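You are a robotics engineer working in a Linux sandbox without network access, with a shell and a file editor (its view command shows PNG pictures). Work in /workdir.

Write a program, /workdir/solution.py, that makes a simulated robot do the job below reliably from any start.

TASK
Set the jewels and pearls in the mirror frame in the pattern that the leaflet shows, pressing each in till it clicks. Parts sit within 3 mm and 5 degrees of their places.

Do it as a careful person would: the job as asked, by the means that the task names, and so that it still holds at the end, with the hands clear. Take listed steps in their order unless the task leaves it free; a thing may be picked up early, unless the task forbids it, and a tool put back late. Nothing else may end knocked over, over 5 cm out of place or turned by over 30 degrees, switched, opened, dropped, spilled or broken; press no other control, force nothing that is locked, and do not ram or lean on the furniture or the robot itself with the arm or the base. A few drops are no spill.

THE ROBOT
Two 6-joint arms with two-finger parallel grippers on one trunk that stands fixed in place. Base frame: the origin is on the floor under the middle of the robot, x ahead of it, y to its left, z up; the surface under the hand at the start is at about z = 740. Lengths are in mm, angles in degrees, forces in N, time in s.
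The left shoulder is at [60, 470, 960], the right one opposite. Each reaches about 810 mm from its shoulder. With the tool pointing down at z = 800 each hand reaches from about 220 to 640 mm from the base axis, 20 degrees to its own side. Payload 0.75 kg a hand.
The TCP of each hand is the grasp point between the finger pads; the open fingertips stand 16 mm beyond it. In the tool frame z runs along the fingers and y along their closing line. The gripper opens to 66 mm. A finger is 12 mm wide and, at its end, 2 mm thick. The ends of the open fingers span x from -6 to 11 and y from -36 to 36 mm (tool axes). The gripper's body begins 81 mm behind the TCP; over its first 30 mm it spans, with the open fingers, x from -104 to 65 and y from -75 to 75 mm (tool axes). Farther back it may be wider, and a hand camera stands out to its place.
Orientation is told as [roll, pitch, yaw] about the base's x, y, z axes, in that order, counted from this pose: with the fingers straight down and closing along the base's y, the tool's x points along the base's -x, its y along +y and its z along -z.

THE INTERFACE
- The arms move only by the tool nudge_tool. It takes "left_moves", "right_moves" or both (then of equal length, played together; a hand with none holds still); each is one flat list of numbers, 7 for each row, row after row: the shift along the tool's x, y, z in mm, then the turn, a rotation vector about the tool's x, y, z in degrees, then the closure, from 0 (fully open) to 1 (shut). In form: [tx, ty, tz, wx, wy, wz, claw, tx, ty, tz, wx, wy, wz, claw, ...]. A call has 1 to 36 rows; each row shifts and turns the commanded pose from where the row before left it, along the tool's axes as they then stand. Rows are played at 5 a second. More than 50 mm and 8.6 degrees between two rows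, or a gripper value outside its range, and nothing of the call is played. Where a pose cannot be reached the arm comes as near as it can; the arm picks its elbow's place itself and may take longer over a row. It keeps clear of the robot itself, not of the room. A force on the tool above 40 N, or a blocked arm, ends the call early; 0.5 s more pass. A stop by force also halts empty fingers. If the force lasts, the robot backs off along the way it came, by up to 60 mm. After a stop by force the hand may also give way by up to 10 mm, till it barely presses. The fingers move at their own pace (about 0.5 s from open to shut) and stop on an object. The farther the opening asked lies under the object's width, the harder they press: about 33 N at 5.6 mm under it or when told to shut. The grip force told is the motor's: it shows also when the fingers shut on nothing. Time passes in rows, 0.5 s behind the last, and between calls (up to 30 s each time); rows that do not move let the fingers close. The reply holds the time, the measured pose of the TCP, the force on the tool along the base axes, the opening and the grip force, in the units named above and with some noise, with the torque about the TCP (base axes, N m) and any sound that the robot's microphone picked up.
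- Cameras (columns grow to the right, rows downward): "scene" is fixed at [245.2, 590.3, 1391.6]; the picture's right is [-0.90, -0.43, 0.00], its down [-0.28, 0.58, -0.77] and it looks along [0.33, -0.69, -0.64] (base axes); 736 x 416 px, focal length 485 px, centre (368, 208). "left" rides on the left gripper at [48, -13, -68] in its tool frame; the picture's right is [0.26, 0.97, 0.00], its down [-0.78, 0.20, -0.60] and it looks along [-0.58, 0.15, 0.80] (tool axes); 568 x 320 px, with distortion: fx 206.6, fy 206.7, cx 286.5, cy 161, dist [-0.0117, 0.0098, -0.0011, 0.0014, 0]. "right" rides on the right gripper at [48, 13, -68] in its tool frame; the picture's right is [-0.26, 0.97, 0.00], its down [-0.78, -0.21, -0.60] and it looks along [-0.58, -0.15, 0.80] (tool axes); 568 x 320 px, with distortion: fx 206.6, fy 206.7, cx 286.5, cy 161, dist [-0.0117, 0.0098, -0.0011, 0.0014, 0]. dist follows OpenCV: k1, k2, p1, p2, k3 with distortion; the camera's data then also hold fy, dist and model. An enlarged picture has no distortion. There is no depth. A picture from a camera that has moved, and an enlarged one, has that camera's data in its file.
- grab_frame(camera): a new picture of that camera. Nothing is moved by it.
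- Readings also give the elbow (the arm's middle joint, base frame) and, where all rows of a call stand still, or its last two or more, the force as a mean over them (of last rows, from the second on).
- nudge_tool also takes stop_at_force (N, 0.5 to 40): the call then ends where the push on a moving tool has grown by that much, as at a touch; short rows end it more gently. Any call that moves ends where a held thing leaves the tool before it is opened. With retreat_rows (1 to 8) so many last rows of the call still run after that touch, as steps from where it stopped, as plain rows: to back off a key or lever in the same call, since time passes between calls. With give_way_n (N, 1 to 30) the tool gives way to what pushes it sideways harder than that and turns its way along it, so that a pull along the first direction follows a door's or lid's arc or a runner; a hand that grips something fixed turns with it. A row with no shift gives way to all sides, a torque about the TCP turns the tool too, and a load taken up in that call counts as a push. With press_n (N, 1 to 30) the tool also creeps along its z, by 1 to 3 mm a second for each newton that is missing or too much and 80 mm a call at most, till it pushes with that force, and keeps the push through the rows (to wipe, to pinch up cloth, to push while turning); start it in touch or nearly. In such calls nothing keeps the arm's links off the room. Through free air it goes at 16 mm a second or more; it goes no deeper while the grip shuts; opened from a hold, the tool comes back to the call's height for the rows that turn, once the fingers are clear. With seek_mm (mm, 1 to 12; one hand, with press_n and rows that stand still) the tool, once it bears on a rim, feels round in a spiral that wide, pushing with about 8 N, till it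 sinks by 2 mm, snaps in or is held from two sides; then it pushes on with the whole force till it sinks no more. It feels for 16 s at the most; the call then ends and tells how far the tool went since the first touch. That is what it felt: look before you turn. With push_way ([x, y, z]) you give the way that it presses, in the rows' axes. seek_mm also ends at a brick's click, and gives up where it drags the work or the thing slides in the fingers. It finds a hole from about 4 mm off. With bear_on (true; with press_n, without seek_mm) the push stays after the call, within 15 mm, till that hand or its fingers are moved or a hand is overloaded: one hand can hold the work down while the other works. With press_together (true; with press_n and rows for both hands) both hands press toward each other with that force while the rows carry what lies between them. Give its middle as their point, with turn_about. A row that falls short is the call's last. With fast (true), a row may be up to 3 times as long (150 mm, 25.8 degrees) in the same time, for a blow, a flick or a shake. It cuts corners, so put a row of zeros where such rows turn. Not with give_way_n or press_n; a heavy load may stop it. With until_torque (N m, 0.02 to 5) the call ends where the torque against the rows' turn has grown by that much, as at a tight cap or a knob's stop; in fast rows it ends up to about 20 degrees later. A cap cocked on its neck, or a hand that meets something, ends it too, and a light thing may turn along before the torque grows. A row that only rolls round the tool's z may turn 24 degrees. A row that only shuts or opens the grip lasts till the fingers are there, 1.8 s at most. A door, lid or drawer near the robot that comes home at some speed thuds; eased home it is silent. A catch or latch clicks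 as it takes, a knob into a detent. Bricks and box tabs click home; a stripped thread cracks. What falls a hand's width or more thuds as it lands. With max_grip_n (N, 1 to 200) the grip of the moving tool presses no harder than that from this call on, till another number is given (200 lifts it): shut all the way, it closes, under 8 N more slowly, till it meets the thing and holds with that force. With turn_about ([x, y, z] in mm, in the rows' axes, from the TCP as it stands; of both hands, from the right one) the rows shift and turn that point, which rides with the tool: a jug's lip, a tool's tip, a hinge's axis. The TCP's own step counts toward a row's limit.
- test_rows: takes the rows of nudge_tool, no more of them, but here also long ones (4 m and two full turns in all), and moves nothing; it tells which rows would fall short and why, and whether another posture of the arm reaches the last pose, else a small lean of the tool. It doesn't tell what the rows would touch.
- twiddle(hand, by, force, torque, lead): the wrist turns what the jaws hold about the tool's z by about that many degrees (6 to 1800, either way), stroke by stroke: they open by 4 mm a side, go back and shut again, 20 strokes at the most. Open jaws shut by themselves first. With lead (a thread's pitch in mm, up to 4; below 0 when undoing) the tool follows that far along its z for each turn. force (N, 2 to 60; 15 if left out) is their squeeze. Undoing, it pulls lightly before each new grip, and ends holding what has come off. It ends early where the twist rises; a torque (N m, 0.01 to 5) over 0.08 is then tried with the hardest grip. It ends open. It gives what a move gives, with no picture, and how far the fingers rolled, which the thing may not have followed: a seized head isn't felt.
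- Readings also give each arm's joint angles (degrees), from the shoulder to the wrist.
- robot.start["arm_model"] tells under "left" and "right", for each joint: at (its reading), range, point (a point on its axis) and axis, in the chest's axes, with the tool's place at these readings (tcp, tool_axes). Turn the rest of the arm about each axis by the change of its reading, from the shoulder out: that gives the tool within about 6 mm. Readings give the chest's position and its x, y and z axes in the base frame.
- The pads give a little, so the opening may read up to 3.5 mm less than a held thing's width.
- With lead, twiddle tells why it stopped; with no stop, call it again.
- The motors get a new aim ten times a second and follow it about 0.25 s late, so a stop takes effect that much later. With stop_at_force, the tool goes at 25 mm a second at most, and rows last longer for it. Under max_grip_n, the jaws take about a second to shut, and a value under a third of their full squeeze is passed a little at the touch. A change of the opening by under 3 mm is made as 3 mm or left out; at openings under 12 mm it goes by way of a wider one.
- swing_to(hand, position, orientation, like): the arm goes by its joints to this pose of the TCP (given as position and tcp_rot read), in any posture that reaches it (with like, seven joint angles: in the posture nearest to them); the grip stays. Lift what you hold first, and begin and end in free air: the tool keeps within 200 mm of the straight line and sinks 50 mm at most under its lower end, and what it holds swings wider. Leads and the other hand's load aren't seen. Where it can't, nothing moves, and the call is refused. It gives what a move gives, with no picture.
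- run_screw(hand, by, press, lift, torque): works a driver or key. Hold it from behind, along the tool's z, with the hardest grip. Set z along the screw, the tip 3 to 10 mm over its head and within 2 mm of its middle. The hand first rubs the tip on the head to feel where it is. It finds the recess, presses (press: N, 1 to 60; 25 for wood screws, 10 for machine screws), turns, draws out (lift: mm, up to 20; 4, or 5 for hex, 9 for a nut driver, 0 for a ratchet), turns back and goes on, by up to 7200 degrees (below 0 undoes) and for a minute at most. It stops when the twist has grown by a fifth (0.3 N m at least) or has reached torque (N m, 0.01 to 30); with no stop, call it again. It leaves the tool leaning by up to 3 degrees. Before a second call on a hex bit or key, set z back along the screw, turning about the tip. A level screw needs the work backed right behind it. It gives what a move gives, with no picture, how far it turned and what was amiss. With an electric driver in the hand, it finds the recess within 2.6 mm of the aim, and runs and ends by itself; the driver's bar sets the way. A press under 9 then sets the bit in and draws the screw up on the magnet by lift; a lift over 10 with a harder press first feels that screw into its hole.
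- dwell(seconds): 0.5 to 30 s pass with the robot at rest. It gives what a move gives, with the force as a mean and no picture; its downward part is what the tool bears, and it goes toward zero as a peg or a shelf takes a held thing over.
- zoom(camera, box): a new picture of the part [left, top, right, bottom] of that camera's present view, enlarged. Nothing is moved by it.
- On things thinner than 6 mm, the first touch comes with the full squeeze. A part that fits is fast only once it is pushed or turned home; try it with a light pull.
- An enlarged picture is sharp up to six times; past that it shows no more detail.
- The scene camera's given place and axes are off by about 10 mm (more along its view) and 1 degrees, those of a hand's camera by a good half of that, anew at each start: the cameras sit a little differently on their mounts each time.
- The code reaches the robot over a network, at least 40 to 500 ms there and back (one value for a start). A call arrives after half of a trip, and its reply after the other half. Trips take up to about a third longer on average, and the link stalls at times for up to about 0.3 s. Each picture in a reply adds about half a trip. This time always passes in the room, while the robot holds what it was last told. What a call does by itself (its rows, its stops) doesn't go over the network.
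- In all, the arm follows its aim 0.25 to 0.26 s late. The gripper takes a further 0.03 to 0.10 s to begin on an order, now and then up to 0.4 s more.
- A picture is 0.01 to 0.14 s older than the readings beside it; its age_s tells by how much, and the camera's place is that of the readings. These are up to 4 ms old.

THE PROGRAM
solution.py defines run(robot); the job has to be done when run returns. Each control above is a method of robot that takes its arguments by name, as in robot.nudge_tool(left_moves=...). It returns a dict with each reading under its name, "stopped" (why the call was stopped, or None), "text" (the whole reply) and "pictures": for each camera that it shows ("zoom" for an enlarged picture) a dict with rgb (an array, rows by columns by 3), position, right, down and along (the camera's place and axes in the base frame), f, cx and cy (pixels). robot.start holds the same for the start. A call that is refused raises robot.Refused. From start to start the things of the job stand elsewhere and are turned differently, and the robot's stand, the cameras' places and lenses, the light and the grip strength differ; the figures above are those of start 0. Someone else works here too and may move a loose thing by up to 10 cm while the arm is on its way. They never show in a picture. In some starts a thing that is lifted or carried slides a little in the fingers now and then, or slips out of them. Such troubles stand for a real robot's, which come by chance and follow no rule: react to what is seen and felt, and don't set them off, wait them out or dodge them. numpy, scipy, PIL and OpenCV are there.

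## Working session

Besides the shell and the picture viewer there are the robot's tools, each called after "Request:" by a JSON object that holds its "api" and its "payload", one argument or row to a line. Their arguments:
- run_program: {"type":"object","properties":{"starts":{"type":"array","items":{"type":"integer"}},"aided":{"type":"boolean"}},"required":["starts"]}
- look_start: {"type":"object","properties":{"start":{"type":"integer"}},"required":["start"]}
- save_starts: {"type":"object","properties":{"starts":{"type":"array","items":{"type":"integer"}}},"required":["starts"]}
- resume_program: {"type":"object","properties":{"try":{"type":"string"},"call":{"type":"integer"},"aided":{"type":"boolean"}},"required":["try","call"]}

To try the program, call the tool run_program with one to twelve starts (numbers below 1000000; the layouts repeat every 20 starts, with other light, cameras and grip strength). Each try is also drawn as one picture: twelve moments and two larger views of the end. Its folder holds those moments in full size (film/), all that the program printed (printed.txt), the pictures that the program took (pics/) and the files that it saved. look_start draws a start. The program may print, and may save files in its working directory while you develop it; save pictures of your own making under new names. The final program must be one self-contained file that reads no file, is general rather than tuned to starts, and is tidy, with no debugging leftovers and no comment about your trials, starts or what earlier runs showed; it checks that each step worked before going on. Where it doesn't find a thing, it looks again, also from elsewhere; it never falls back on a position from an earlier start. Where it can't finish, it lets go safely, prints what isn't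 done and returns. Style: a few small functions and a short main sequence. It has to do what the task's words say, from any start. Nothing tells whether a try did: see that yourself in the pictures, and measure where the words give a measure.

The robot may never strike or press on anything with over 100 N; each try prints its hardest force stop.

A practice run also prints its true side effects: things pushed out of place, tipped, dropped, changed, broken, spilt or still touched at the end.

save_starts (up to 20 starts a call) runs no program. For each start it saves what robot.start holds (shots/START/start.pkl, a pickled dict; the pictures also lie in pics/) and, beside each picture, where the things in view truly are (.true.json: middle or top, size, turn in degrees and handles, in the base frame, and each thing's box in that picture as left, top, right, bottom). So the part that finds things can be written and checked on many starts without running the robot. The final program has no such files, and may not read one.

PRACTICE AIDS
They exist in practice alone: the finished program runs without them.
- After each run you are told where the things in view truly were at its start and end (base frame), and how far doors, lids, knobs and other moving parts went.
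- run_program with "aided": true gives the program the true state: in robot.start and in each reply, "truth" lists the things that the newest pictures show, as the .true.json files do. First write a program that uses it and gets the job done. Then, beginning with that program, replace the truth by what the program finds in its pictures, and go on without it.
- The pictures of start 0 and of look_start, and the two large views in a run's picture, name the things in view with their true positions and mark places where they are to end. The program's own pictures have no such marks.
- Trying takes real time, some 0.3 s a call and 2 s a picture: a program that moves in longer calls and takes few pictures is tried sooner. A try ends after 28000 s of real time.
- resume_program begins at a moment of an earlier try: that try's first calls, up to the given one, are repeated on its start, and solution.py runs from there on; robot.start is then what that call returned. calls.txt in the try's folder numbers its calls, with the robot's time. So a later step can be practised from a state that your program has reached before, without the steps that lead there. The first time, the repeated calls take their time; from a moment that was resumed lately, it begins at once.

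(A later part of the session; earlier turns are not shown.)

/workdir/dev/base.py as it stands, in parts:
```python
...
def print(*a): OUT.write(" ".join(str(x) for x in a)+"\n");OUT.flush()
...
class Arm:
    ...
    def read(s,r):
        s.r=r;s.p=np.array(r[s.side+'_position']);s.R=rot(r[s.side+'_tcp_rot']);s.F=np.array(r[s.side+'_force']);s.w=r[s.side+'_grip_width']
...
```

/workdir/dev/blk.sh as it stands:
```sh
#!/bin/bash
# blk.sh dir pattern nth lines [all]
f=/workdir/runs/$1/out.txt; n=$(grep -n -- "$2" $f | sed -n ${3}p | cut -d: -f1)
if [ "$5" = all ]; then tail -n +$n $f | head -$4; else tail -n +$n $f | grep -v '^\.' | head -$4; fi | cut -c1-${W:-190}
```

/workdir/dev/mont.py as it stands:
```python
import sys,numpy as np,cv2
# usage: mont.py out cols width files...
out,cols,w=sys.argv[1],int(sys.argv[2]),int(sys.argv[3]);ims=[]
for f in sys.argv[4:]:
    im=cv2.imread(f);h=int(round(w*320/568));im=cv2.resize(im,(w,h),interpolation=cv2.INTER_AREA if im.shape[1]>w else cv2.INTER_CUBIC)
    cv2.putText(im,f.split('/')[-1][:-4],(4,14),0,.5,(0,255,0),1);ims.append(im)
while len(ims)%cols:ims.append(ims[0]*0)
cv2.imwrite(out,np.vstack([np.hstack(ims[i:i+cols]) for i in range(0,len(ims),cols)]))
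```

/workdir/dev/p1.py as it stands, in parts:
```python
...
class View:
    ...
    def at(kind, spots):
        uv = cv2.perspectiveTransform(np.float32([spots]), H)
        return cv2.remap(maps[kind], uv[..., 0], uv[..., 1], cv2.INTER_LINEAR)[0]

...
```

```bash
cd /workdir; W=165 dev/blk.sh 018_start131 '===== right pink \[ 561' 1 400 all | sed -n '/foot/,$p' | awk '!/^\.(settle|rise|travel|touch|lower)/ || /heard/' | sed 's/lag \[[^]]*\]//' | awk '!/^\.push/ || /heard|stopped/ || NR<14' | head -100
```

```text
   foot [ 4.9  2.7 11.2] [-0.2  0.3] aside [-2.4 -1.2  0.   0.9 -0.5  0.8] grip height [-1.2  1.1  8. ]
   jewel [562.7  17.3 769.7] [-0.1 -0.  -1.   0.4 -0.2  0.7] 0.50 in hand [11.4 -0.5 24.3] d121 pink(559,9,778 y-29 t1)
   frame [-0.  -0.3  0.7  0.4  0.1 -0.1] 0.52 d122
   foot [1.9 0.9 4.1] [-0.8 -0.6] aside [-0.9 -0.2  0.  -0.4  0.5  0.1] grip height [-1.1  1.   9. ]
   jewel [562.3  17.5 770.8] [-0.1 -0.1  0.1  0.2 -0.1 -0. ] 0.59 in hand [11.5 -0.5 24.1] d123 pink(559,10,780 y-29 t1)
   frame [ 0.1 -0.1  0.1  0.3  0.2 -0. ] 0.52 d124
   foot [1.6 1.2 5.8] [-0.7 -0.3] aside [-0.2 -0.3  0.   0.   0.3 -0.2] grip height [-0.9  1.   9. ]
   touched [ 1.8  0.6 -0.7]
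.push r 735 tip [559.4  15.  772.4]  F [-6.7 -4.8 11.4] w 21.80
   sunk [-0.2 -0.5 -1.5] pink(557,8,773 y-29 t3)
.push r 737 tip [559.3  14.6 772.5]  F [ 5.2  5.9 15.2] w 21.80
.push r 739 tip [559.1  14.  772.5]  F [-2.9 -2.4 17.9] w 21.80
.push r 740 tip [559.1  13.6 772. ]  F [12.2 11.5 19.6] w 21.80
   pressed False pink(558,8,772 y-31 t10)
   frame [-0.2  1.   0.5  0.  -0.  -0. ] 0.54 d125
.push l 776 tip [561.7  36.1 768.6]  F [ 0.7 -1.1  1.7] w 0.00 heard: pop stopped in row 4 (left hand): the force on the tool pass
   pressed home False d126
   frame [-0.   0.3  0.  -0.1  0.  -0.1] 0.48 d127
   pressed home False d128
   frame [ 0.2  0.1  0.1  0.  -0.1  0.1] 0.50 d129
   pressed home False d130
RESULT (2, 0) False pink(485,-295,758 y-90 t0)
===== aside left pink [561.2  17.9 761.5] [613.9 162.7 751.8]
   spot 9 [] d131
   jewel [554.4   2.1 765.3] [ -8.7 -16.9   3.5   8.  -11.9  -3.6] 0.30 in hand [ -4.3 -10.2  60. ] d132 pink(551,-6,772 y-32 t27)
take pink 50.11 (26 az-43 t26) (24 az-29 t26)
   jewel [554.3   2.4 764. ] [-0.1  0.3 -1.3  0.1 -0.  -0.5] 0.25 in hand [ 30.3 -17.3  43.7] d133 pink(551,-6,772 y-32 t27)
   miss [-10.1  -2.3 -32.8   0.1   3.2  -0.6]
   jewel [557.5   1.2 762.4] [ 3.2 -1.3 -1.6  0.   0.1  0.8] 0.27 in hand [ 8.6  2.2 26. ] d134 pink(551,-6,772 y-32 t27)
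   miss [ 3.6  0.5 -2.2  0.4  0.3  0.4]
   jewel [558.    0.7 761.8] [ 0.6 -0.4 -0.6 -0.1  0.1 -0.1] 0.28 in hand [ 9.2  0.2 22.8] d135 pink(551,-6,772 y-32 t27)
   miss [ 0.3  0.1 -0.3  0.2  0.2 -0.2]
.grip l 850 tip [554.8  -0.8 767. ]  F [-10.   12.1   3.2] w 22.20
   jewel [554.9   1.3 762.4] [-2.3 -0.4  0.6  2.   1.3 24.1] 0.43 in hand [11.1  0.5 19.5] d136 pink(550,-7,772 y-32 t20)
.grip l 867 tip [614.1 162.  752.9]  F [-9.6  5.8  2.4] w 32.90
===== left pink [613.9 162.7] (2, 0)
   spot 9 [('pi', 612, 164)] d137
   jewel [613.1 163.  752.1] [ 1.  -0.7  1.1  0.1 -0.   6.2] 0.69 in hand [13.2  1.1 80.8] d138 pink(613,156,758 y-20 t0)
take pink 54.13 (27 az-29 t28) (27 az-42 t28)
   jewel [612.  164.  751.5] [-1.1  1.  -0.6 -0.   0.1  0.3] 0.64 in hand [26.2 -2.2 43.6] d139 pink(613,156,758 y-20 t0)
   miss [ -4.5  -0.1 -26.7   1.    1.4  -0.3]
   jewel [612.5 163.6 750.8] [ 0.6 -0.4 -0.7  0.2  0.1  0.7] 0.55 in hand [10.1 -0.4 22.1] d140 pink(613,156,758 y-20 t0)
   miss [-0.8 -0.  -0.1  0.3  0.6  0. ]
.grip l 884 tip [611.2 163.5 755.2]  F [ 3.3 -2.1  3.6] w 22.20
   jewel [612.6 163.  750.7] [ 0.1 -0.6 -0.1  0.2  0.2  0.8] 0.59 in hand [ 8.3  0.2 20.7] d141 pink(613,155,758 y-20 t0)
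   jewel [565.9  16.4 777.3] [ 0.1 -0.   0.   0.   0.1 -0.1] 0.51 in hand [ 8.3  0.3 20.7] d142 pink(564,10,786 y-33 t2)
   frame [ 0.4 -0.2 -0.   0.  -0.  -0. ] 0.47 d143
   foot [ 4.9 -2.4 12.3] [0.  0.8] aside [-2.7 -0.2  0.   0.1 -0.7 -0.2] grip height [-1.4  0.9  4.5]
   jewel [561.7  17.1 770.8] [-0.1  0.  -0.   0.  -0.  -0.6] 0.51 in hand [ 8.3  0.3 20.7] d144 pink(560,11,780 y-33 t1)
   frame [-0.3  0.3 -0.1  0.   0.1  0. ] 0.46 d145
   foot [ 1.1 -1.6  5.9] [-0.7  0.4] aside [-0.   0.4  0.  -0.   0.3  0.1] grip height [-1.4  0.8  4.5]
   touched [ 1.7 -2.  -2.4]
   sunk [ 1.5 -1.6 -4.2] pink(560,11,770 y-32 t1)
.push l 915 tip [559.3  19.4 766.8]  F [-12.1  10.7   2.1] w 21.80 stopped in row 4 (left hand): the force on the tool passe
   pressed False pink(560,11,770 y-29 t4)
   frame [-0.7  0.4 -0.  -0.1  0.  -0.1] 0.50 d146
.push l 947 tip [557.8  22.8 780. ]  F [-12.2  10.4   0.3] w 0.00 heard: snap stopped in row 4 (left hand): the force on the
   pressed home True d147
RESULT (2, 0) True pink(560,11,769 y-31 t0)
===== left pink [484.5 279.7] (-1, 2)
   spot 8 [('pi', 484, 280)] d148
   jewel [484.3 279.9 751.7] [ 0.3 -0.5  0.7 -0.3  0.  -4.2] 0.53 in hand [ 2.1  6.6 84.4] d149 pink(485,275,758 y-90 t0)
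take pink 0.00 (0 az-24 t0) (0 az-46 t0)
   jewel [482.  281.3 751.8] [-2.3  1.4  0.2  0.1 -0.1 -0.2] 0.59 in hand [10.3  1.3 48.3] d150 pink(485,275,758 y-90 t0)
   miss [ -5.5   3.6 -25.9   1.1   1.9   0.3]
   jewel [481.8 281.5 751.6] [-0.3  0.2 -0.2  0.1 -0.1  0.1] 0.64 in hand [ 4.5 -0.6 22.3] d151 pink(485,275,758 y-90 t0)
   miss [-2.   0.2  0.2  0.  -0.   0.2]
   jewel [482.1 281.6 751.8] [ 0.3  0.1  0.2 -0.  -0.1 -0.1] 0.66 in hand [ 4.7  0.5 23.3] d152 pink(485,275,758 y-90 t0)
   miss [-1.8  1.3 -0.8 -0.1  0.3 -0.1]
   jewel [482.4 281.3 752.8] [ 0.3 -0.3  0.9  0.  -0.1  0. ] 0.64 in hand [ 4.  -0.5 22.7] d153 pink(485,275,758 y-90 t0)
   miss [-1.6  0.2 -0.2 -0.1  0.4  0. ]
.grip l 983 tip [479.  283.1 758.2]  F [-1.7  0.1  2.1] w 22.20
   jewel [482.2 281.9 752. ] [-0.2  0.6 -0.8 -0.  -0.1 -0.6] 0.63 in hand [ 4.2  0.2 22.2] d154 pink(485,275,759 y-90 t0)
   jewel [437.8  83.9 779.1] [-0.1 -0.   0.1 -0.1  0.   0. ] 0.56 in hand [ 4.2  0.2 22.1] d155 pink(438,79,787 y-112 t1)
   frame [-1.2  0.  -0.2 -0.  -0.   0.2] 0.57 d156
   foot [ 5.5 -3.7 14.3] [-0.4  1.4] aside [-2.5 -0.3  0.   0.2 -0.5 -0.1] grip height [-3.1  1.2  6.1]
   jewel [432.9  86.3 769.2] [-0.1 -0.1  0.2 -0.   0.   0.4] 0.48 in hand [ 4.2  0.  21.9] d157 pink(434,81,776 y-112 t0)
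   frame [-0.2  0.2 -0.2  0.1  0.   0.1] 0.60 d158
   foot [ 0.8 -1.   4.4] [-0.3  0.4] aside [ 0.2 -0.2  0.  -0.   0.1 -0.1] grip height [-3.   1.3  5.9]
   touched [ 0.7 -1.1 -2.3]
   sunk [ 0.7 -1.3 -2.6] pink(433,81,770 y-112 t0)
.push l 1007 tip [431.   88.5 767. ]  F [ 5.  -4.8 16.8] w 22.20 heard: snap
   pressed True pink(433,81,769 y-112 t0)
RESULT (-1, 2) True pink(433,81,769 y-112 t0)
===== right pink [ 490.9 -290. ] (-1, -2)
   spot 7 [('pi', 489, -287), ('bl', 489, -226)] d159
   jewel [ 490.1 -287.8  750.7] [ 1.1 -0.7 -0.2  0.1  0.  -5.2] 0.64 in hand [ 0.9 -4.1 83.4] d160 pink(485,-295,758 y-90 t0)
take pink 0.00 (0 az23 t0) (0 az46 t0)
   jewel [ 490.4 -288.8  750.5] [ 0.4 -1.1 -0.2  0.3  0.  -0.2] 0.69 in hand [10.5 -1.6 39.8] d161 pink(485,-295,758 y-90 t0)
   miss [ -6.   -4.2 -17.5  -0.7   1.6  -0.1]
   jewel [ 490.3 -288.9  750.4] [-0.1 -0.2 -0.   0.4  0.1  0.4] 0.68 in hand [ 3.4 -0.2 22.4] d162 pink(485,-295,758 y-90 t0)
   miss [-0.6 -0.6  0.1  0.4  0.5 -0. ]
.grip r 1032 tip [ 485.6 -290.7  754.4]  F [-6.3 -2.8  1.7] w 22.20
   jewel [ 490.6 -288.7  749.9] [ 0.3  0.2 -0.5 -0.  -0.  -0.4] 0.72 in hand [ 2.1 -0.1 20.5] d163 pink(485,-295,759 y-90 t0)
   jewel [453.2 -68.7 781. ] [ 0.2  0.2 -0.2  0.2 -0.2  0.4] 0.56 in hand [ 1.8 -0.1 20.7] d164 pink(451,-74,789 y-67 t2)
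   frame [ 0.3  0.2 -0.1 -0.2  0.   0.1] 0.40 d165
   foot [ 5.3  4.3 16.1] [-1.8 -1.5] aside [-1.1 -1.2  0.  -0.6  0.5 -0.1] grip height [-5.3 -2.1  4.7]
   jewel [449.4 -71.8 769.6] [ 0.  -0.2  0.1 -0.2 -0.   0.2] 0.47 in hand [ 1.9 -0.2 20.5] d166 pink(447,-77,777 y-67 t1)
   frame [-0.2 -0.7  0.3  0.1  0.1  0.1] 0.53 d167
   foot [1.6 2.  4.4] [-0.5 -0.1] aside [-0.3 -1.2  0.   0.2  0.2 -0. ] grip height [-5.2 -1.8  4.6]
```

```bash
cd /workdir; f=runs/018_start131/out.txt; awk '/^\./ && $3>=742 && $3<=790' $f | cut -c1-330 | grep -v '^.settle\|^.rise\|^.travel'; echo; n=$(grep -n '===== slide' $f | tail -3 | head -1 | cut -d: -f1); tail -n +$n $f | awk '!/^\./ || /heard|stopped/' | grep -v '^   \(frame\|miss\)' | cut -c1-170 | head -40; python3 dev/mont.py /tmp/m.png 3 568 runs/018_start131/d12{3,4,5,6,8}.jpg runs/018_start131/d131.jpg
```

```text
.push r 742 tip [557.9  12.6 769.5] lag [23.8 24.6 58.8  5.6 -5.6 -0.1] F [10.9 10.3 21.1] w 21.80
.push r 744 tip [556.8  11.1 767.6] lag [26.8 27.2 67.4  6.  -6.3 -0.1] F [11.5 10.3 25.4] w 21.80
.push r 747 tip [558.5  13.3 765.4] lag [ 3.6  5.5 13.7  0.9 -0.7 -0. ] F [-13.5 -12.3  10.5] w 21.80
.push r 749 tip [561.6  15.2 764.6] lag [ 0.6  1.3 -0.6  0.2  0.1  0.1] F [-0.5 -0.7  1.4] w 32.90
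.touch l 767 tip [562.9  16.7 786.6] lag [ 0.2 -3.3 -1.3 -0.2 -0.  -0.2] F [ 4.  -4.2  1.7] w 0.00
.touch l 768 tip [562.5  16.9 784.4] lag [ 0.2 -3.5 -1.  -0.3 -0.1 -0.2] F [-1.2  1.5  2.8] w 0.00
.push l 770 tip [561.   21.  781.5] lag [ 12.3 -12.2  27.6  -2.9  -3.    0.2] F [10.6 -8.3 15.3] w 0.00
.push l 772 tip [560.8  22.9 781.2] lag [ 15.8 -13.6  38.1  -3.2  -3.6   0.2] F [-1.9  2.2 22.1] w 0.00
.push l 774 tip [560.9  22.8 781. ] lag [ 19.6 -17.1  46.4  -4.1  -4.5   0.4] F [ 12.5 -11.   25.4] w 0.00
.push l 776 tip [561.7  36.1 768.6] lag [24.6 -7.6 42.  -3.3 -4.   0.9] F [ 0.7 -1.1  1.7] w 0.00 heard: pop stopped in row 4 (left hand): the force on the tool passed its limit at 40 N (the readings are from after the stop); the commanded pose is now the measured one
.push l 777 tip [566.2  31.9 765.4] lag [ 9.7  6.6  7.3 -0.3 -0.7  0.9] F [ 4.2 -2.1  5.5] w 0.00
.touch l 788 tip [562.3  18.1 785.5] lag [ 1.5  1.2  3.4 -0.3  0.2 -0. ] F [-7.1  7.2  2.8] w 0.00
.touch l 789 tip [561.7  17.6 782.5] lag [ 1.3  0.3  2.9 -0.3  0.   0. ] F [ 4.4 -4.2  2.3] w 0.00
.touch l 790 tip [561.5  18.4 779.7] lag [ 1.6  0.6  2.6 -0.4 -0.2  0.1] F [ 4.8 -4.9  1.7] w 0.00

===== slide [ 1.3 -2.4  0. ] [487.7   4.4 765.5   9.3]
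===== left pearl [614.9 222.7] (2, 1)
   spot 2 [] d205
   jewel [618.2 221.5 753.4] [ 3.3 -1.2  0.5  0.1 -0.  -0.8] 0.13 in hand [ 0.9  4.6 81.1] d206 pear(561,50,771 y-86 t0)
LOST purp(397,66,769 y-171 t0) pear(499,-80,770 y-62 t0) pink(436,72,770 y-118 t0) pear(561,50,771 y-86 t0) purp(555,90,769 y-81 t0) blue(539,-74,769 y-77 t0) blue(515,84
   spot 2 [('bl', 496, -231), ('bl', 560, -229)] d208
   spot 2 [('bl', 496, -231), ('bl', 558, -223)] d209
   spot 2 [('bl', 496, -231), ('bl', 560, -229)] d210
   spot 2 [] d211
   spot 2 [('bl', 490, -228), ('bl', 553, -227)] d212
   spot 2 [('bl', 488, -226)] d213
   spot 2 [('bl', 488, -225), ('bl', 550, -223)] d214
   spot 2 [('bl', 496, -231), ('bl', 561, -229)] d215
   spot 2 [('bl', 496, -231), ('bl', 558, -222)] d216
   spot 2 [('bl', 496, -231), ('bl', 561, -229)] d217
   spot 2 [] d218
   spot 2 [('bl', 491, -228), ('bl', 553, -227)] d219
   spot 2 [('bl', 488, -225)] d220
   spot 2 [('bl', 488, -226), ('bl', 550, -224)] d221
   spot 2 [('bl', 496, -231), ('bl', 561, -229)] d222
   spot 2 [('bl', 496, -231), ('bl', 558, -222)] d223
   spot 2 [('bl', 496, -231), ('bl', 561, -229)] d224
   spot 2 [] d225
   spot 2 [('bl', 491, -228), ('bl', 553, -227)] d226
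   spot 2 [('bl', 488, -224)] d227
   spot 2 [('bl', 488, -225), ('bl', 550, -224)] d228
   spot 2 [('bl', 496, -231), ('bl', 561, -229)] d229
   spot 2 [('bl', 496, -231), ('bl', 558, -223)] d230
   spot 2 [('bl', 496, -231), ('bl', 560, -229)] d231
   spot 2 [] d232
   spot 2 [('bl', 490, -227), ('bl', 554, -227)] d233
   spot 2 [('bl', 487, -221)] d234
   spot 2 [('bl', 488, -225), ('bl', 551, -224)] d235
   spot 2 [('bl', 496, -231), ('bl', 561, -229)] d236
   spot 2 [('bl', 496, -231), ('bl', 558, -222)] d237
   spot 2 [('bl', 496, -231), ('bl', 561, -229)] d238
   spot 2 [] d239
   spot 2 [('bl', 491, -229), ('bl', 553, -228)] d240
   spot 2 [('bl', 488, -224)] d241
   spot 2 [('bl', 488, -226), ('bl', 550, -224)] d242
```

View /tmp/m.png

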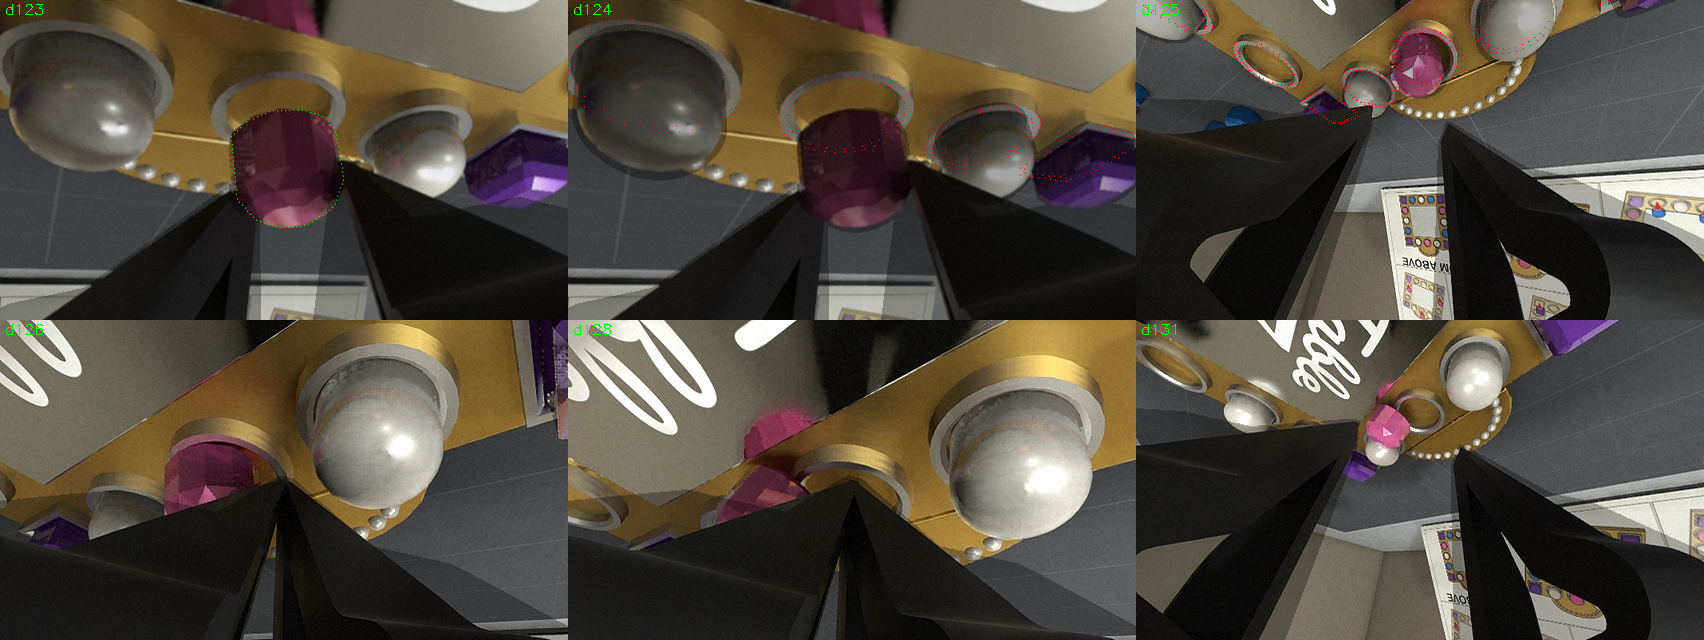

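```bash
cd /workdir; cat > dev/m19.py <<'E'
import re,glob,sys,numpy as np
np.set_printoptions(precision=1,suppress=True,linewidth=200)
def vec(s): return np.array([float(x) for x in re.search(r'\[([^\]]*)\]',s).group(1).split()])
def tr(s):
    m=re.search(r'\((-?\d+),(-?\d+),(\d+) y(-?\d+) t(\d+)',s); return None if not m else np.array([float(x) for x in m.groups()])
rows=[]
for run in sys.argv[1:]:
  for d in sorted(glob.glob('/workdir/runs/%s_start*'%run)):
    for l in open(d+'/out.txt').read().split('\n'):
        if l.startswith('====='): head=l[6:]; foot=None
        elif l.startswith('take'): tilt=int(l.split('t')[-1][:-1])
        elif l.startswith('   jewel'): jt=tr(l); inhand=vec(l[l.index('in hand'):])
        elif l.startswith('   frame'): fs=vec(l)
        elif l.startswith('   foot'): foot=vec(l); at=jt
        elif l.startswith('   touched'): touched=vec(l)
        elif l.startswith('   sunk'): sunk=vec(l); st=tr(l)
        elif l.startswith('   pressed ') and 'home' not in l: ok='True' in l
        elif l.startswith('RESULT') and foot is not None and 'True' in l and at is not None and tr(l) is not None:
            fin=tr(l); side=head.split()[0]; kind=head.split()[1]
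            if np.linalg.norm(fin[:2]-at[:2])>12: continue
            sh=np.array([60,470 if side=='left' else -470]); out=fin[:2]-sh; out/=np.linalg.norm(out); s=1 if side=='left' else -1
            R=np.array([[*out,0],[-s*out[1],s*out[0],0],[0,0,1]])
            true=np.r_[at[:2]-fin[:2],at[2]-(10.5 if kind=='pearl' else 9.5)-763]
            bel=R@foot-[1,0,0]
            rows.append((kind,tilt,bel-R@true,ok,inhand,d))
for kind in ('purple','pearl','pink','blue'):
    for lo,hi in ((0,7),(8,19),(20,29),(30,40)):
        E=np.array([r[2] for r in rows if r[0]==kind and lo<=r[1]<=hi])
        if len(E)>3: print(kind,lo,hi,len(E),'believed-true (out,side,z)',E.mean(0),'sd',E.std(0))
import collections
by=collections.defaultdict(list)
for r in rows:
    if r[1]>=20: by[r[5]].append(r[2])
print('per start sd of mean',np.std([np.mean(v,0) for v in by.values()],0))
E
python3 dev/m19.py 013 015 016 018
```

```text
purple 0 7 46 believed-true (out,side,z) [-0.3  0.1  0.9] sd [0.4 0.5 0.4]
purple 8 19 11 believed-true (out,side,z) [-0.2  0.4 -0.1] sd [0.4 0.6 0.4]
purple 20 29 112 believed-true (out,side,z) [-0.4  0.3 -0.3] sd [0.7 0.8 0.9]
pearl 0 7 86 believed-true (out,side,z) [-0.1 -0.2  1.2] sd [0.4 0.4 0.4]
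pearl 20 29 80 believed-true (out,side,z) [-0.6  0.   0.4] sd [0.7 0.4 0.3]
pearl 30 40 40 believed-true (out,side,z) [-0.8  0.1 -0. ] sd [0.8 0.4 0.4]
pink 0 7 83 believed-true (out,side,z) [ 0.2  0.  -0.1] sd [0.4 0.5 0.6]
pink 30 40 15 believed-true (out,side,z) [-0.1  0.5 -1.2] sd [0.8 0.4 0.4]
blue 0 7 75 believed-true (out,side,z) [ 0.2  0.2 -0.3] sd [0.6 0.5 1.1]
blue 8 19 89 believed-true (out,side,z) [ 0.1  0.3 -0.5] sd [0.6 0.4 0.7]
blue 20 29 6 believed-true (out,side,z) [-0.6  0.1 -0.5] sd [0.3 0.4 0.4]
per start sd of mean [0.3 0.3 0.3]
```

```bash
cd /workdir; W=200 dev/blk.sh 018_start131 '===== aside left pearl' 1 50 all | sed 's/lag \[[^]]*\]//' | head -44; grep '=====' runs/018_start131/out.txt | tail -12;  n=$(grep -A3 '===== aside left pearl' runs/018_start131/out.txt | grep -o 'd[0-9][0-9][0-9]' | head -1); python3 dev/mont.py /tmp/m.png 3 568 runs/018_start131/d19[6-9].jpg runs/018_start131/d20[01].jpg
```

```text
===== aside left pearl [557.4  57.7 761.5] [614.9 222.7 752.9]
.travel r 1247 tip [ 274.1 -336.5  825.2]  F [ 4.8  3.7 -4.3] w 32.90
.travel l 1250 tip [548.6  60.7 807.9]  F [-10.   10.8   0.7] w 45.90
   spot 3 [] d195
   jewel [540.5  65.9 768.1] [-17.2   4.6   5.8  23.9  -3.4   6.1] 0.36 in hand [31.3  2.8 49.2] d196 pear(546,54,770 y-110 t0)
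take pearl 81.80 (50 az-40 t30) (32 az-9 t30)
.settle l 1254 tip [542.6  61.6 795.3]  F [-1.1  0.6  2.7] w 45.90
   jewel [541.9  66.  768.1] [ 1.4  0.1  0.   0.1 -0.1 -0.3] 0.36 in hand [18.5 -5.9 40.6] d197 pear(546,54,770 y-110 t0)
   miss [ -2.    2.6 -21.    1.5  -0.8   0.1]
.settle l 1257 tip [540.3  66.  774.5]  F [-10.9  12.    2.1] w 45.90
.settle l 1259 tip [541.7  63.3 776.9]  F [-8.7  8.6  2.8] w 45.90
.lower l 1260 tip [542.7  62.3 776.9]  F [-4.7  4.4  2.6] w 45.90
.lower l 1261 tip [542.5  63.7 774.3]  F [-8.5 10.2  2.6] w 45.90
   jewel [540.8  66.3 767. ] [-1.1  0.3 -1.1 -0.   0.1  0.3] 0.28 in hand [12.4 -1.8 21.9] d198 pear(546,54,770 y-110 t0)
   miss [-3.   0.7 -1.   0.   0.5 -0. ]
.settle l 1264 tip [538.7  64.5 774.3]  F [-11.1  12.3   2.4] w 45.90 heard: pop
   jewel [542.1  66.5 765.5] [ 1.3  0.2 -1.5  0.1  0.  -0.1] 0.25 in hand [ 8.9  0.5 25.5] d199 pear(545,55,770 y-110 t0)
   miss [ 2.1  0.1 -2.5 -0.1 -0.1 -0. ]
.settle l 1267 tip [540.7  63.7 775.3]  F [-6.7  9.   2.3] w 45.90
.lower l 1268 tip [541.7  62.5 775.5]  F [-2.7  3.2  2.9] w 45.90
.lower l 1269 tip [540.4  63.4 769.4]  F [-12.   14.2   2.1] w 45.90
   jewel [542.4  66.3 764.6] [ 0.4 -0.2 -0.9 -0.   0.   0.1] 0.27 in hand [ 9.5  1.8 21.3] d200 pear(545,55,770 y-110 t0)
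   miss [ 0.8  1.1  1.5  0.1 -0.   0.1]
.grip l 1272 tip [541.8  64.5 770.4]  F [ 2.9 -4.5  5.6] w 22.20
   jewel [542.5  66.3 765.1] [ 0.3 -0.1  0.4 -0.   0.   1.9] 0.27 in hand [ 9.6 -0.2 21.2] d201 pear(545,55,770 y-110 t0)
.rise l 1275 tip [542.   58.  784.9]  F [ 3.4 -3.3 -0.3] w 0.00 stopped in row 3 (left hand): the held thing left the tool; the commanded pose is now the measu
.rise l 1276 tip [542.3  56.6 789.7]  F [  8.8 -10.   -4.2] w 0.00
.rise l 1277 tip [544.8  53.5 803. ]  F [-0.3 -0.4 -5. ] w 0.00
.travel l 1280 tip [606.9 222.1 807.7]  F [12.  -6.9 -3.6] w 0.00
.settle l 1282 tip [615.6 221.5 778.3]  F [-8.3  4.7  3.1] w 0.00
.settle l 1284 tip [617.1 222.8 766.3]  F [-8.3  4.9  5.4] w 0.00
.touch l 1285 tip [617.8 221.9 765.4]  F [-10.7   6.    3. ] w 0.00
.touch l 1286 tip [617.8 221.4 765.4]  F [-1.7 -0.1  2.9] w 0.00
.touch l 1287 tip [617.2 222.  762.2]  F [-5.7  3.2  1.8] w 0.00
.touch l 1288 tip [616.6 222.3 760.5]  F [-5.9  2.5  2.2] w 0.00
.grip l 1289 tip [617.  221.9 760.3]  F [1.1 0.7 3.3] w 32.90
.rise l 1291 tip [623.4 218.5 784. ]  F [-0.2 -0.1 -5.7] w 32.90
.rise l 1292 tip [629.  215.6 805.8]  F [ 6.9 -3.1 -4.2] w 32.90
===== slide [-67.8  20.    0. ] [556.8 -18.  765.4   7.9]
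   hook (-2, 1) [-67.8  20.    0. ] (10 az-16 t12) left
.travel l 1295 tip [469.8  11.6 807.3]  F [-10.7  14.6   0. ] w 32.90
   frame [-0.3  0.5 -0.5  0.1 -0.1  0.1] 0.58 d202
.settle l 1298 tip [473.2  13.3 769.2]  F [-10.4  13.4   2.7] w 0.00
.settle l 1300 tip [471.6   9.1 771.5]  F [-6.7  7.8  3.1] w 0.00
===== right pink [ 490.9 -290. ] (-1, -2)
===== right blue [ 559.5 -168.7] (1, -2)
===== left blue [486.2 162.7] (1, 2)
===== slide [ 78.6 -16.8   0. ] [480.9  10.7 765.    5.6]
===== slide [ 5.9 14.7  0. ] [553.6 -20.7 765.3   7.9]
===== slide [ 2.7 11.9  0. ] [556.8 -18.  765.4   7.9]
===== aside left pearl [557.4  57.7 761.5] [614.9 222.7 752.9]
===== slide [-67.8  20.    0. ] [556.8 -18.  765.4   7.9]
===== slide [ 1.3 -2.4  0. ] [487.7   4.4 765.5   9.3]
===== left pearl [614.9 222.7] (2, 1)
===== slide [ 71.8 -10.5   0. ] [487.7   4.4 765.5   9.3]
===== slide [-1.5 13.4  0. ] [561.  -19.4 765.6   9.9]
```

View /tmp/m.png

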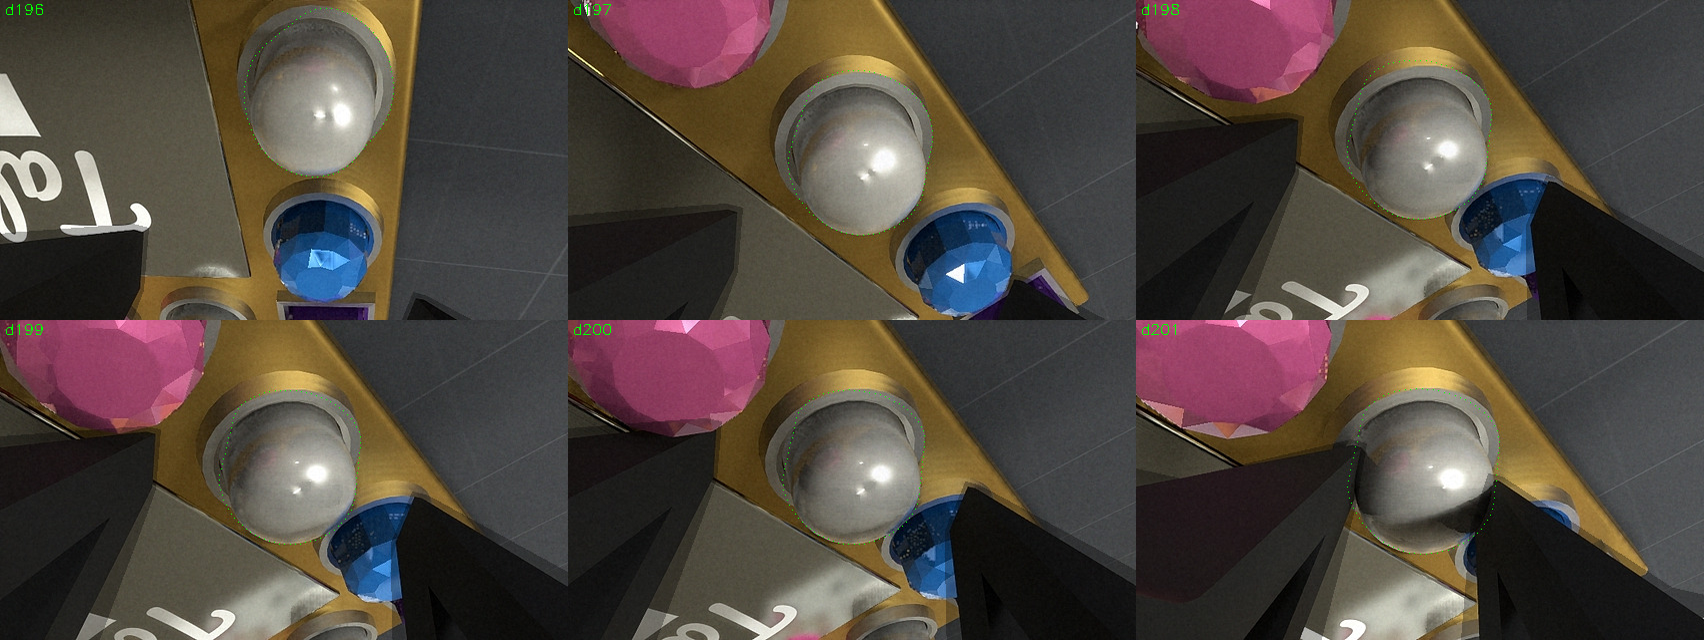

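```bash
cd /workdir; cat > dev/m20.py <<'E'
import re,glob,sys,numpy as np
np.set_printoptions(precision=1,suppress=True,linewidth=200)
def vec(s): return np.array([float(x) for x in re.search(r'\[([^\]]*)\]',s).group(1).split()])
inh=[]
for run in sys.argv[1:]:
  for d in sorted(glob.glob('/workdir/runs/%s_start*'%run)):
    seq=[];t0=None
    for l in open(d+'/out.txt').read().split('\n'):
        if l.startswith('====='): head=l[6:]; head=' '.join(head.split()[:2])+head[head.rfind('('):] if '(' in head else head
        elif l.startswith('.touch'): t0=vec(l); seq=[]
        elif l.startswith('.push') and t0 is not None: seq.append((np.linalg.norm((vec(l)-t0)[:2]),(vec(l)-t0)[2],vec(l[l.index(' F ['):])[2],'*' if 'snap' in l else 'S' if 'stopped' in l else ''))
        elif l.startswith('   pressed'):
            s=' '.join('%.1f/%.1f/%.0f%s'%x for x in seq[:-1])
            if 'home' in l: print('TOP',d[-3:],l.split()[2][0],s)
            elif 'True' in l:
                k=[i for i,x in enumerate(seq) if x[3]=='*']
                if k and k[0]: inh.append(max(x[0] for x in seq[:k[0]]))
            else: print('   HAND',d[-3:],head,s,l[l.index('y-') if 'y-' in l else -6:][-4:])
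print(np.percentile(inh,[50,90,99,100]),len(inh))
E
python3 dev/m20.py 015 016 018 | cut -c1-150
```

```text
   HAND 100 left purple(-2, -2) 1.3/-3.5/8 1.3/-3.6/14 1.3/-4.6/18 1.3/-5.2/20 1.6/-5.1/22 1.7/-5.3/26  t5)
TOP 100 T 0.4/-1.8/17*
   HAND 102 left pearl(0, -2) 1.1/-0.3/11 1.7/-0.3/13 1.7/-0.5/15 3.7/-1.9/16*  t2)
   HAND 102 right pink(2, 0) 0.8/-1.3/7 0.3/-1.3/12 0.1/-1.4/14 0.4/-1.4/17 5.1/-6.2/22*  t2)
TOP 102 T 3.2/-0.9/15 3.6/-1.1/20 4.5/-1.1/23 7.3/-1.2/25 6.5/-1.6/32
   HAND 103 left pearl(0, -2) 0.1/-0.9/7 0.6/-1.0/12 2.3/-1.7/13 3.5/-3.8/17 5.7/-6.2/22 5.8/-6.3/30  t2)
TOP 103 T 1.2/-3.2/12*
   HAND 103 right pink(2, 0) 0.4/-0.2/7 0.7/-0.1/14 1.9/-0.4/15 5.0/-5.6/17 5.0/-5.5/26  t2)
TOP 103 T 2.8/-0.3/16 3.0/-0.4/17 5.2/-0.6/21 4.9/-0.8/25 5.2/-0.8/30
   HAND 104 right pink(2, 0) 0.7/0.0/5 2.2/-0.2/12 3.2/-0.6/15 4.3/-2.2/16 5.3/-3.1/22 5.4/-3.2/25  t8)
TOP 104 F 3.7/-0.4/14 4.5/-0.9/19 6.7/-1.0/22 5.7/-1.6/26 4.9/3.5/1S
TOP 104 T 3.8/-0.6/17 3.8/-0.7/20 3.8/-1.1/23 4.8/-0.9/26 7.9/-1.2/31
   HAND 105 left pearl(0, -2) 0.4/-0.8/6 0.5/-1.0/12 0.8/-1.2/15 0.9/-1.7/16 3.5/-3.8/20 4.7/-4.7/22 4.9/-5.2/28  t3)
TOP 105 T 0.6/-1.6/16*
   HAND 105 right pink(2, 0) 0.3/-1.1/8 0.7/-1.2/12 0.9/-1.3/14 1.0/-1.4/18 2.9/-2.9/18 3.2/-3.2/25  t1)
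TOP 105 T 2.9/-2.2/15*
   HAND 106 right pink(2, 0) 1.0/-1.9/6 1.0/-2.4/12 0.9/-3.2/13 2.2/-5.2/16 2.5/-5.2/20 2.9/-5.3/23 3.3/-4.8/1S  t2)
TOP 106 T 2.4/-1.9/13 2.5/-2.0/19 3.3/-2.3/22 3.3/-2.5/26 3.8/-2.5/29
   HAND 107 left purple(-2, -2) 0.2/-0.5/9 0.4/-0.6/12 0.1/-1.8/15 0.2/-2.2/18 0.2/-2.6/22 1.3/-3.6/23 2.0/-4.5/27  t2)
TOP 107 T 0.4/-1.2/16*
   HAND 107 right purple(2, -2) 0.3/-0.4/9 0.6/-0.4/16 0.7/-0.4/18 0.9/-0.5/22 1.1/-0.4/25  t1)
TOP 107 T 2.9/-2.8/12 2.5/-3.6/16*
   HAND 107 right pink(2, 0) 1.4/-1.1/7 1.5/-1.0/12 1.7/-1.0/15 4.9/-5.7/18 5.1/-5.7/24  t2)
TOP 107 T 1.8/-1.2/14 2.3/-1.3/18 2.9/-1.6/21 4.2/-1.7/26 3.9/-2.0/29
   HAND 108 right pink(2, 0) 0.7/-0.9/7 0.5/-1.0/11 0.7/-1.1/14 0.8/-1.2/18 2.5/-2.3/1S  t2)
TOP 108 F 2.5/-0.6/15 3.8/-0.8/19 3.5/-1.0/22 4.6/-0.8/24 4.7/-0.9/29
TOP 108 F 1.1/-1.2/14 1.2/-1.3/18 1.8/-1.1/21 1.9/-1.1/26 3.3/-1.1/28
TOP 108 T 2.5/-1.8/16*
   HAND 109 right purple(2, -2) 0.4/0.0/9 0.8/-0.4/14 0.9/-0.4/17 1.2/-0.5/20 1.6/-0.2/23 2.0/-0.7/21 2.5/-1.4/26  t2)
TOP 109 T 1.7/-1.5/13*
   HAND 109 left pearl(-2, 0) 2.0/-2.7/9 1.9/-2.8/19 1.9/-2.9/22 1.8/-3.1/26 t14)
TOP 109 F 0.1/0.0/19 0.1/0.0/22 0.1/-0.1/27 0.2/-0.1/31
TOP 109 F 0.1/-0.2/19 0.2/-0.2/24 0.2/-0.3/24 0.2/-0.2/27 0.3/-0.3/32
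TOP 109 F 0.3/-0.2/19 0.4/-0.3/23 0.4/-0.3/24 0.4/-0.3/29
   HAND 109 right pink(2, 0) 0.2/-0.1/8 0.5/0.0/10 0.7/0.1/14 1.9/-0.4/16 3.7/-3.1/20 3.9/-3.2/26  t2)
TOP 109 T 1.6/-1.5/15*
   HAND 110 right pink(2, 0) 0.4/-0.8/8 1.2/-1.3/11 1.3/-1.3/17 4.6/-5.4/20 4.6/-5.6/26  t0)
TOP 110 T 4.0/-0.6/15 5.5/-1.0/20 5.8/-1.1/22 5.7/-1.3/27 8.1/-1.5/30
   HAND 115 right pink(2, 0) 0.3/-0.8/6 0.4/-0.8/11 0.7/-0.8/14 0.9/-0.9/18 1.8/-0.8/20 3.0/-1.8/20 5.8/-5.0/25  t4)
TOP 115 T 1.2/-1.5/15*
   HAND 101 right purple(2, -2) 0.3/-0.5/8 0.5/-0.7/13 0.5/-0.9/16 0.7/-1.0/19 1.3/-1.7/23 1.4/-1.9/25  t1)
TOP 101 T 3.0/-1.3/14 2.9/-1.5/18 2.8/-1.7/21 5.2/-2.0/24 3.8/-3.0/28*
   HAND 101 right pink(2, 0) 1.2/-1.4/8 1.4/-1.6/12 1.7/-1.7/13 1.6/-1.8/16 1.8/-1.9/20 5.0/-4.2/24 5.8/-2.3/2S  t2)
TOP 101 T 2.8/-1.6/14 3.0/-1.5/18 3.6/-1.2/22 5.6/-1.3/25 5.7/-1.2/28 6.0/-1.2/32
   HAND 101 left blue(1, 2) 0.2/-0.1/10 0.3/-0.9/16 0.6/-1.6/17 1.6/-2.7/20 1.5/-2.8/25 t15)
TOP 101 F 0.1/0.0/15 0.2/-0.1/20 0.1/-0.1/22 0.3/-0.2/29
TOP 101 F 0.3/-0.3/17 0.2/-0.3/20 0.3/-0.4/24 0.3/-0.3/25 0.5/-0.5/31
TOP 101 T 0.2/-1.2/16*
   HAND 112 right pink(2, 0) 0.9/-0.5/8 1.1/-1.4/12 1.3/-1.6/15 1.3/-1.8/17 2.9/-4.2/18 4.4/-6.1/25  t2)
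TOP 112 T 2.1/-0.9/15 2.6/-0.7/18 3.6/-0.6/22 4.3/-0.8/25 5.9/-1.0/29
   HAND 113 right pink(2, 0) 0.1/-1.0/6 0.3/-1.2/11 1.1/-1.2/13 2.3/-1.9/18 3.5/-2.6/20 6.2/-5.7/25  t0)
TOP 113 F 3.3/-1.1/14 3.5/-1.2/18 4.2/-1.2/21 4.6/-1.3/24 5.6/-1.6/28 6.3/-0.1/1S
TOP 113 T 2.8/-2.6/14 3.6/-2.6/18 3.5/-2.8/22 3.6/-2.8/24 4.5/-2.6/1*
   HAND 114 right purple(2, -2) 1.1/-0.2/10 1.4/-1.5/15 1.4/-1.5/18 1.4/-1.5/22 1.7/-1.7/24  t4)
TOP 114 F 0.5/-0.5/13 0.8/-0.5/16 1.3/-0.8/20 1.4/-0.8/23 1.8/-0.8/25 1.9/-0.9/28
TOP 114 F 1.7/-1.2/12 2.3/-1.1/17 2.7/-1.1/19 3.5/-0.8/22 3.3/-1.3/28
TOP 114 F 0.4/-0.7/16 1.2/-0.4/18 1.3/-0.6/22 1.5/-0.6/26 1.6/-0.6/29
   HAND 114 right pink(2, 0) 0.3/-0.2/8 1.7/-0.4/12 2.3/-1.1/15 2.9/-1.5/18 6.3/-5.2/23 6.3/-5.4/31  t2)
TOP 114 T 2.7/-1.4/15*
   HAND 116 right pink(2, 0) 0.8/-1.5/6 0.8/-1.5/11 1.0/-1.6/14 1.9/-1.4/17 3.6/-1.7/20 3.8/-2.0/23 5.6/-3.8/24 7.0/-5.6/32  t2)
TOP 116 F 3.1/-2.6/14 3.4/-2.5/17 3.9/-2.5/20 4.6/-2.3/23 4.7/-2.4/27 4.9/-2.4/31
TOP 116 T 1.5/-1.5/15*
   HAND 117 right pink(2, 0) 0.6/-0.4/6 0.4/-0.5/11 0.6/-0.5/14 2.0/-2.0/17 4.2/-5.1/22 4.4/-5.0/27  t0)
TOP 117 T 2.0/-0.8/14 2.8/-0.8/18 3.0/-0.9/22 3.4/-0.9/25 3.9/-0.9/27 4.2/-1.1/31
   HAND 118 left purple(-2, -2) 0.2/0.0/11 0.1/-0.2/15 0.2/-0.4/19 0.3/-0.5/23 0.6/-0.8/26  t1)
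TOP 118 T 0.6/-1.7/19*
   HAND 118 left pearl(0, -2) 0.6/-1.4/7 1.9/-1.7/11 3.0/-4.5/16 3.0/-4.8/20 4.5/-6.8/24 4.6/-6.8/28  t3)
TOP 118 T 0.6/-1.3/16*
   HAND 118 right pink(2, 0) 0.3/-0.3/7 0.3/-0.5/12 0.9/-1.3/14 2.8/-3.6/17 3.6/-5.3/19 4.1/-5.6/25  t5)
TOP 118 T 3.0/-1.0/14 2.9/-1.2/18 4.1/-2.2/22*
   HAND 119 right pearl(2, -1) 0.1/-0.4/8 0.9/-1.3/12 3.2/-3.3/15 4.5/-4.7/21 4.5/-4.9/24 4.4/-5.1/26  t5)
TOP 119 F 5.0/-1.2/17 4.4/-1.7/20 4.3/-1.9/24 5.2/-2.0/28 6.7/-1.9/32
TOP 119 T 3.2/-1.3/16 3.2/-1.5/20 3.2/-1.7/24 3.3/-1.9/27 4.7/0.2/1*
   HAND 119 right pink(2, 0) 0.6/-1.2/6 1.8/-2.0/10 4.5/-4.9/14 5.0/-5.7/18 5.9/-6.5/24 5.8/-6.9/26  t2)
TOP 119 T 3.1/-0.4/15 3.6/-0.5/18 4.3/-0.7/22 4.6/-0.7/26 4.6/-0.7/29
   HAND 119 right pink(-1, -2) 0.6/-0.4/10 0.2/-2.0/15 0.2/-2.8/20 0.4/-3.0/25  t0)
   HAND 120 right purple(2, -2) 0.3/-0.2/13 1.3/-0.9/16 1.4/-1.4/19 1.3/-2.3/22 1.4/-2.5/27  t7)
TOP 120 F 0.5/-0.2/15 0.5/-0.2/18 0.9/-0.2/20 0.9/-0.2/23 1.3/-0.2/25 1.4/-0.3/30
TOP 120 F 0.5/-0.8/14 0.7/-0.8/18 1.1/-0.7/18 1.7/-0.8/23 1.8/-0.8/27 2.0/-0.9/30
TOP 120 F 0.4/-0.2/14 0.5/-0.3/16 0.7/-0.3/20 0.9/-0.4/24 1.2/-0.3/26 1.4/-0.4/29
   HAND 120 left purple(-2, -2) 0.2/-0.2/9 0.2/-0.4/15 0.4/-0.7/18 0.7/-1.1/21 0.8/-1.9/22 1.0/-2.4/24  t4)
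TOP 120 T 0.7/-1.3/16*
   HAND 120 right pink(2, 0) 0.2/-0.3/8 0.4/-0.3/12 1.3/-0.2/14 5.6/-5.5/19 5.7/-5.7/26  t1)
TOP 120 T 1.8/-1.6/15*
   HAND 122 right pink(2, 0) 0.2/-0.5/7 1.2/-0.8/13 1.3/-0.9/16 2.2/-1.3/18 2.6/-1.4/21 3.4/-1.2/2S  t2)
TOP 122 T 3.0/-2.2/14 2.9/-2.5/18 2.9/-2.6/22 4.5/-2.5/24 5.0/-2.3/28 4.8/-2.5/32
   HAND 121 right purple(2, -2) 0.4/-0.6/9 0.4/-0.9/14 0.4/-1.1/16 0.1/-1.3/19 0.4/-1.5/20 1.0/-2.6/26  t2)
TOP 121 T 3.2/-0.4/15 3.4/-0.6/18 3.3/-1.1/22 3.2/-1.3/24 3.5/-1.4/27 4.4/-1.3/30
   HAND 121 right pink(2, 0) 0.4/0.0/7 0.9/-0.4/13 1.4/-0.6/16 2.0/-0.7/18 2.2/-1.1/20 4.3/-2.4/23 6.4/-2.0/1S  t1)
TOP 121 T 2.0/-0.8/16 2.0/-1.4/18*
   HAND 123 left purple(2, 2) 0.1/-0.1/8 0.2/-0.3/15 0.1/-0.5/16 0.4/-1.2/19 0.6/-2.1/25  t5)
TOP 123 T 0.6/-1.8/16*
   HAND 123 right pink(2, 0) 0.6/0.0/8 1.5/0.0/12 1.8/-0.1/15 1.8/0.1/17 4.8/-2.7/21 4.9/-3.5/26  t5)
TOP 123 T 2.0/-1.9/14*
   HAND 125 right pink(2, 0) 0.4/-0.8/6 0.6/-0.9/12 0.8/-1.0/14 1.0/-1.0/16 1.8/-1.2/20 2.7/-2.1/20 5.3/-4.5/24 5.3/-4.5/1S  t1)
TOP 125 T 3.3/-2.8/13*
   HAND 126 right pink(2, 0) 0.4/-0.5/7 1.4/-0.7/12 2.0/-1.0/13 4.6/-3.3/17 5.9/-5.7/22 6.6/-5.7/24  t2)
TOP 126 T 1.7/-1.7/15*
   HAND 128 left pearl(0, -2) 0.9/-1.7/7 0.8/-2.1/12 2.1/-2.7/14 3.7/-4.4/18 3.5/-5.1/22 4.7/-6.2/23 5.4/-5.9/1S  t2)
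TOP 128 T 0.9/-1.4/16*
   HAND 128 right pink(2, 0) 0.6/-0.8/5 0.5/-0.7/12 1.2/-0.6/14 1.7/-0.5/18 4.5/-3.8/20 5.2/-6.3/22 6.0/-6.1/1S  t8)
TOP 128 T 3.1/-1.4/15*
   HAND 129 left purple(-2, -2) 0.9/-1.9/8 0.7/-2.4/15 0.9/-2.5/18 0.9/-4.0/17 1.1/-4.2/22 1.2/-4.6/26  t4)
TOP 129 T 0.6/-1.1/17*
   HAND 131 right purple(2, -2) 0.4/-0.2/8 1.2/-1.0/13 1.4/-1.3/16 1.5/-1.4/19 1.4/-1.6/22 1.5/-1.6/22 1.8/-1.8/26  t2)
TOP 131 T 1.8/-1.7/13*
   HAND 131 right pink(2, 0) 2.3/-0.8/11 2.6/-0.7/15 3.2/-0.7/18 3.5/-1.2/20 5.0/-3.7/21 6.9/-5.6/25 t10)
TOP 131 F 4.4/-2.9/15 6.2/-3.2/22 6.1/-3.4/25 19.2/-15.8/2S
TOP 131 F 8.3/-14.6/8 8.2/-15.7/27 8.3/-15.7/27 8.1/-15.8/32
TOP 131 F 10.0/-17.5/9 8.7/-17.8/25 8.3/-18.0/30
   HAND 131 left pink(2, 0) 0.5/-1.9/7 1.0/-2.3/12 1.9/-2.2/14 2.8/-2.5/17 2.8/-2.8/22 2.5/-0.3/2S  t4)
TOP 131 T 1.7/-1.1/15 1.7/-1.2/18 2.9/-1.5/23 4.7/-1.9/26 4.3/-2.2/28 5.9/-0.9/0*
   HAND 132 left purple(-2, -2) 0.2/-0.1/8 0.4/-0.1/14 0.5/-0.2/17 0.9/0.0/19 1.3/-0.4/21 1.9/-1.4/23 2.9/-2.3/27  t0)
TOP 132 T 0.2/-1.4/15*
   HAND 132 left pearl(0, -2) 0.7/-1.2/7 1.6/-0.9/12 1.8/-0.9/14 3.2/-2.0/17 4.4/-3.3/20 6.1/-5.4/25  t3)
TOP 132 T 0.4/-1.4/18*
   HAND 132 right pink(2, 0) 0.7/-0.6/5 0.8/-0.7/12 1.1/-1.1/15 2.1/-3.0/18 4.3/-5.1/22 4.9/-5.2/26  t2)
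TOP 132 T 3.0/-1.0/15 3.6/-1.0/18 5.1/-1.1/22 6.8/-0.9/27 6.9/-1.0/30
   HAND 133 left pink(-1, 2) 0.4/-1.4/9 0.9/-2.5/14 0.5/-4.3/18 0.7/-4.2/24  t0)
   HAND 133 right pink(2, 0) 0.9/-2.0/7 0.8/-2.4/12 1.7/-3.1/13 3.0/-4.5/17 3.0/-4.6/21 3.2/-4.7/24 3.5/-2.4/1S  t1)
TOP 133 T 3.4/-3.1/14 3.2/-3.6/18*
[0.4 1.4 2.8 3.5] 480
```

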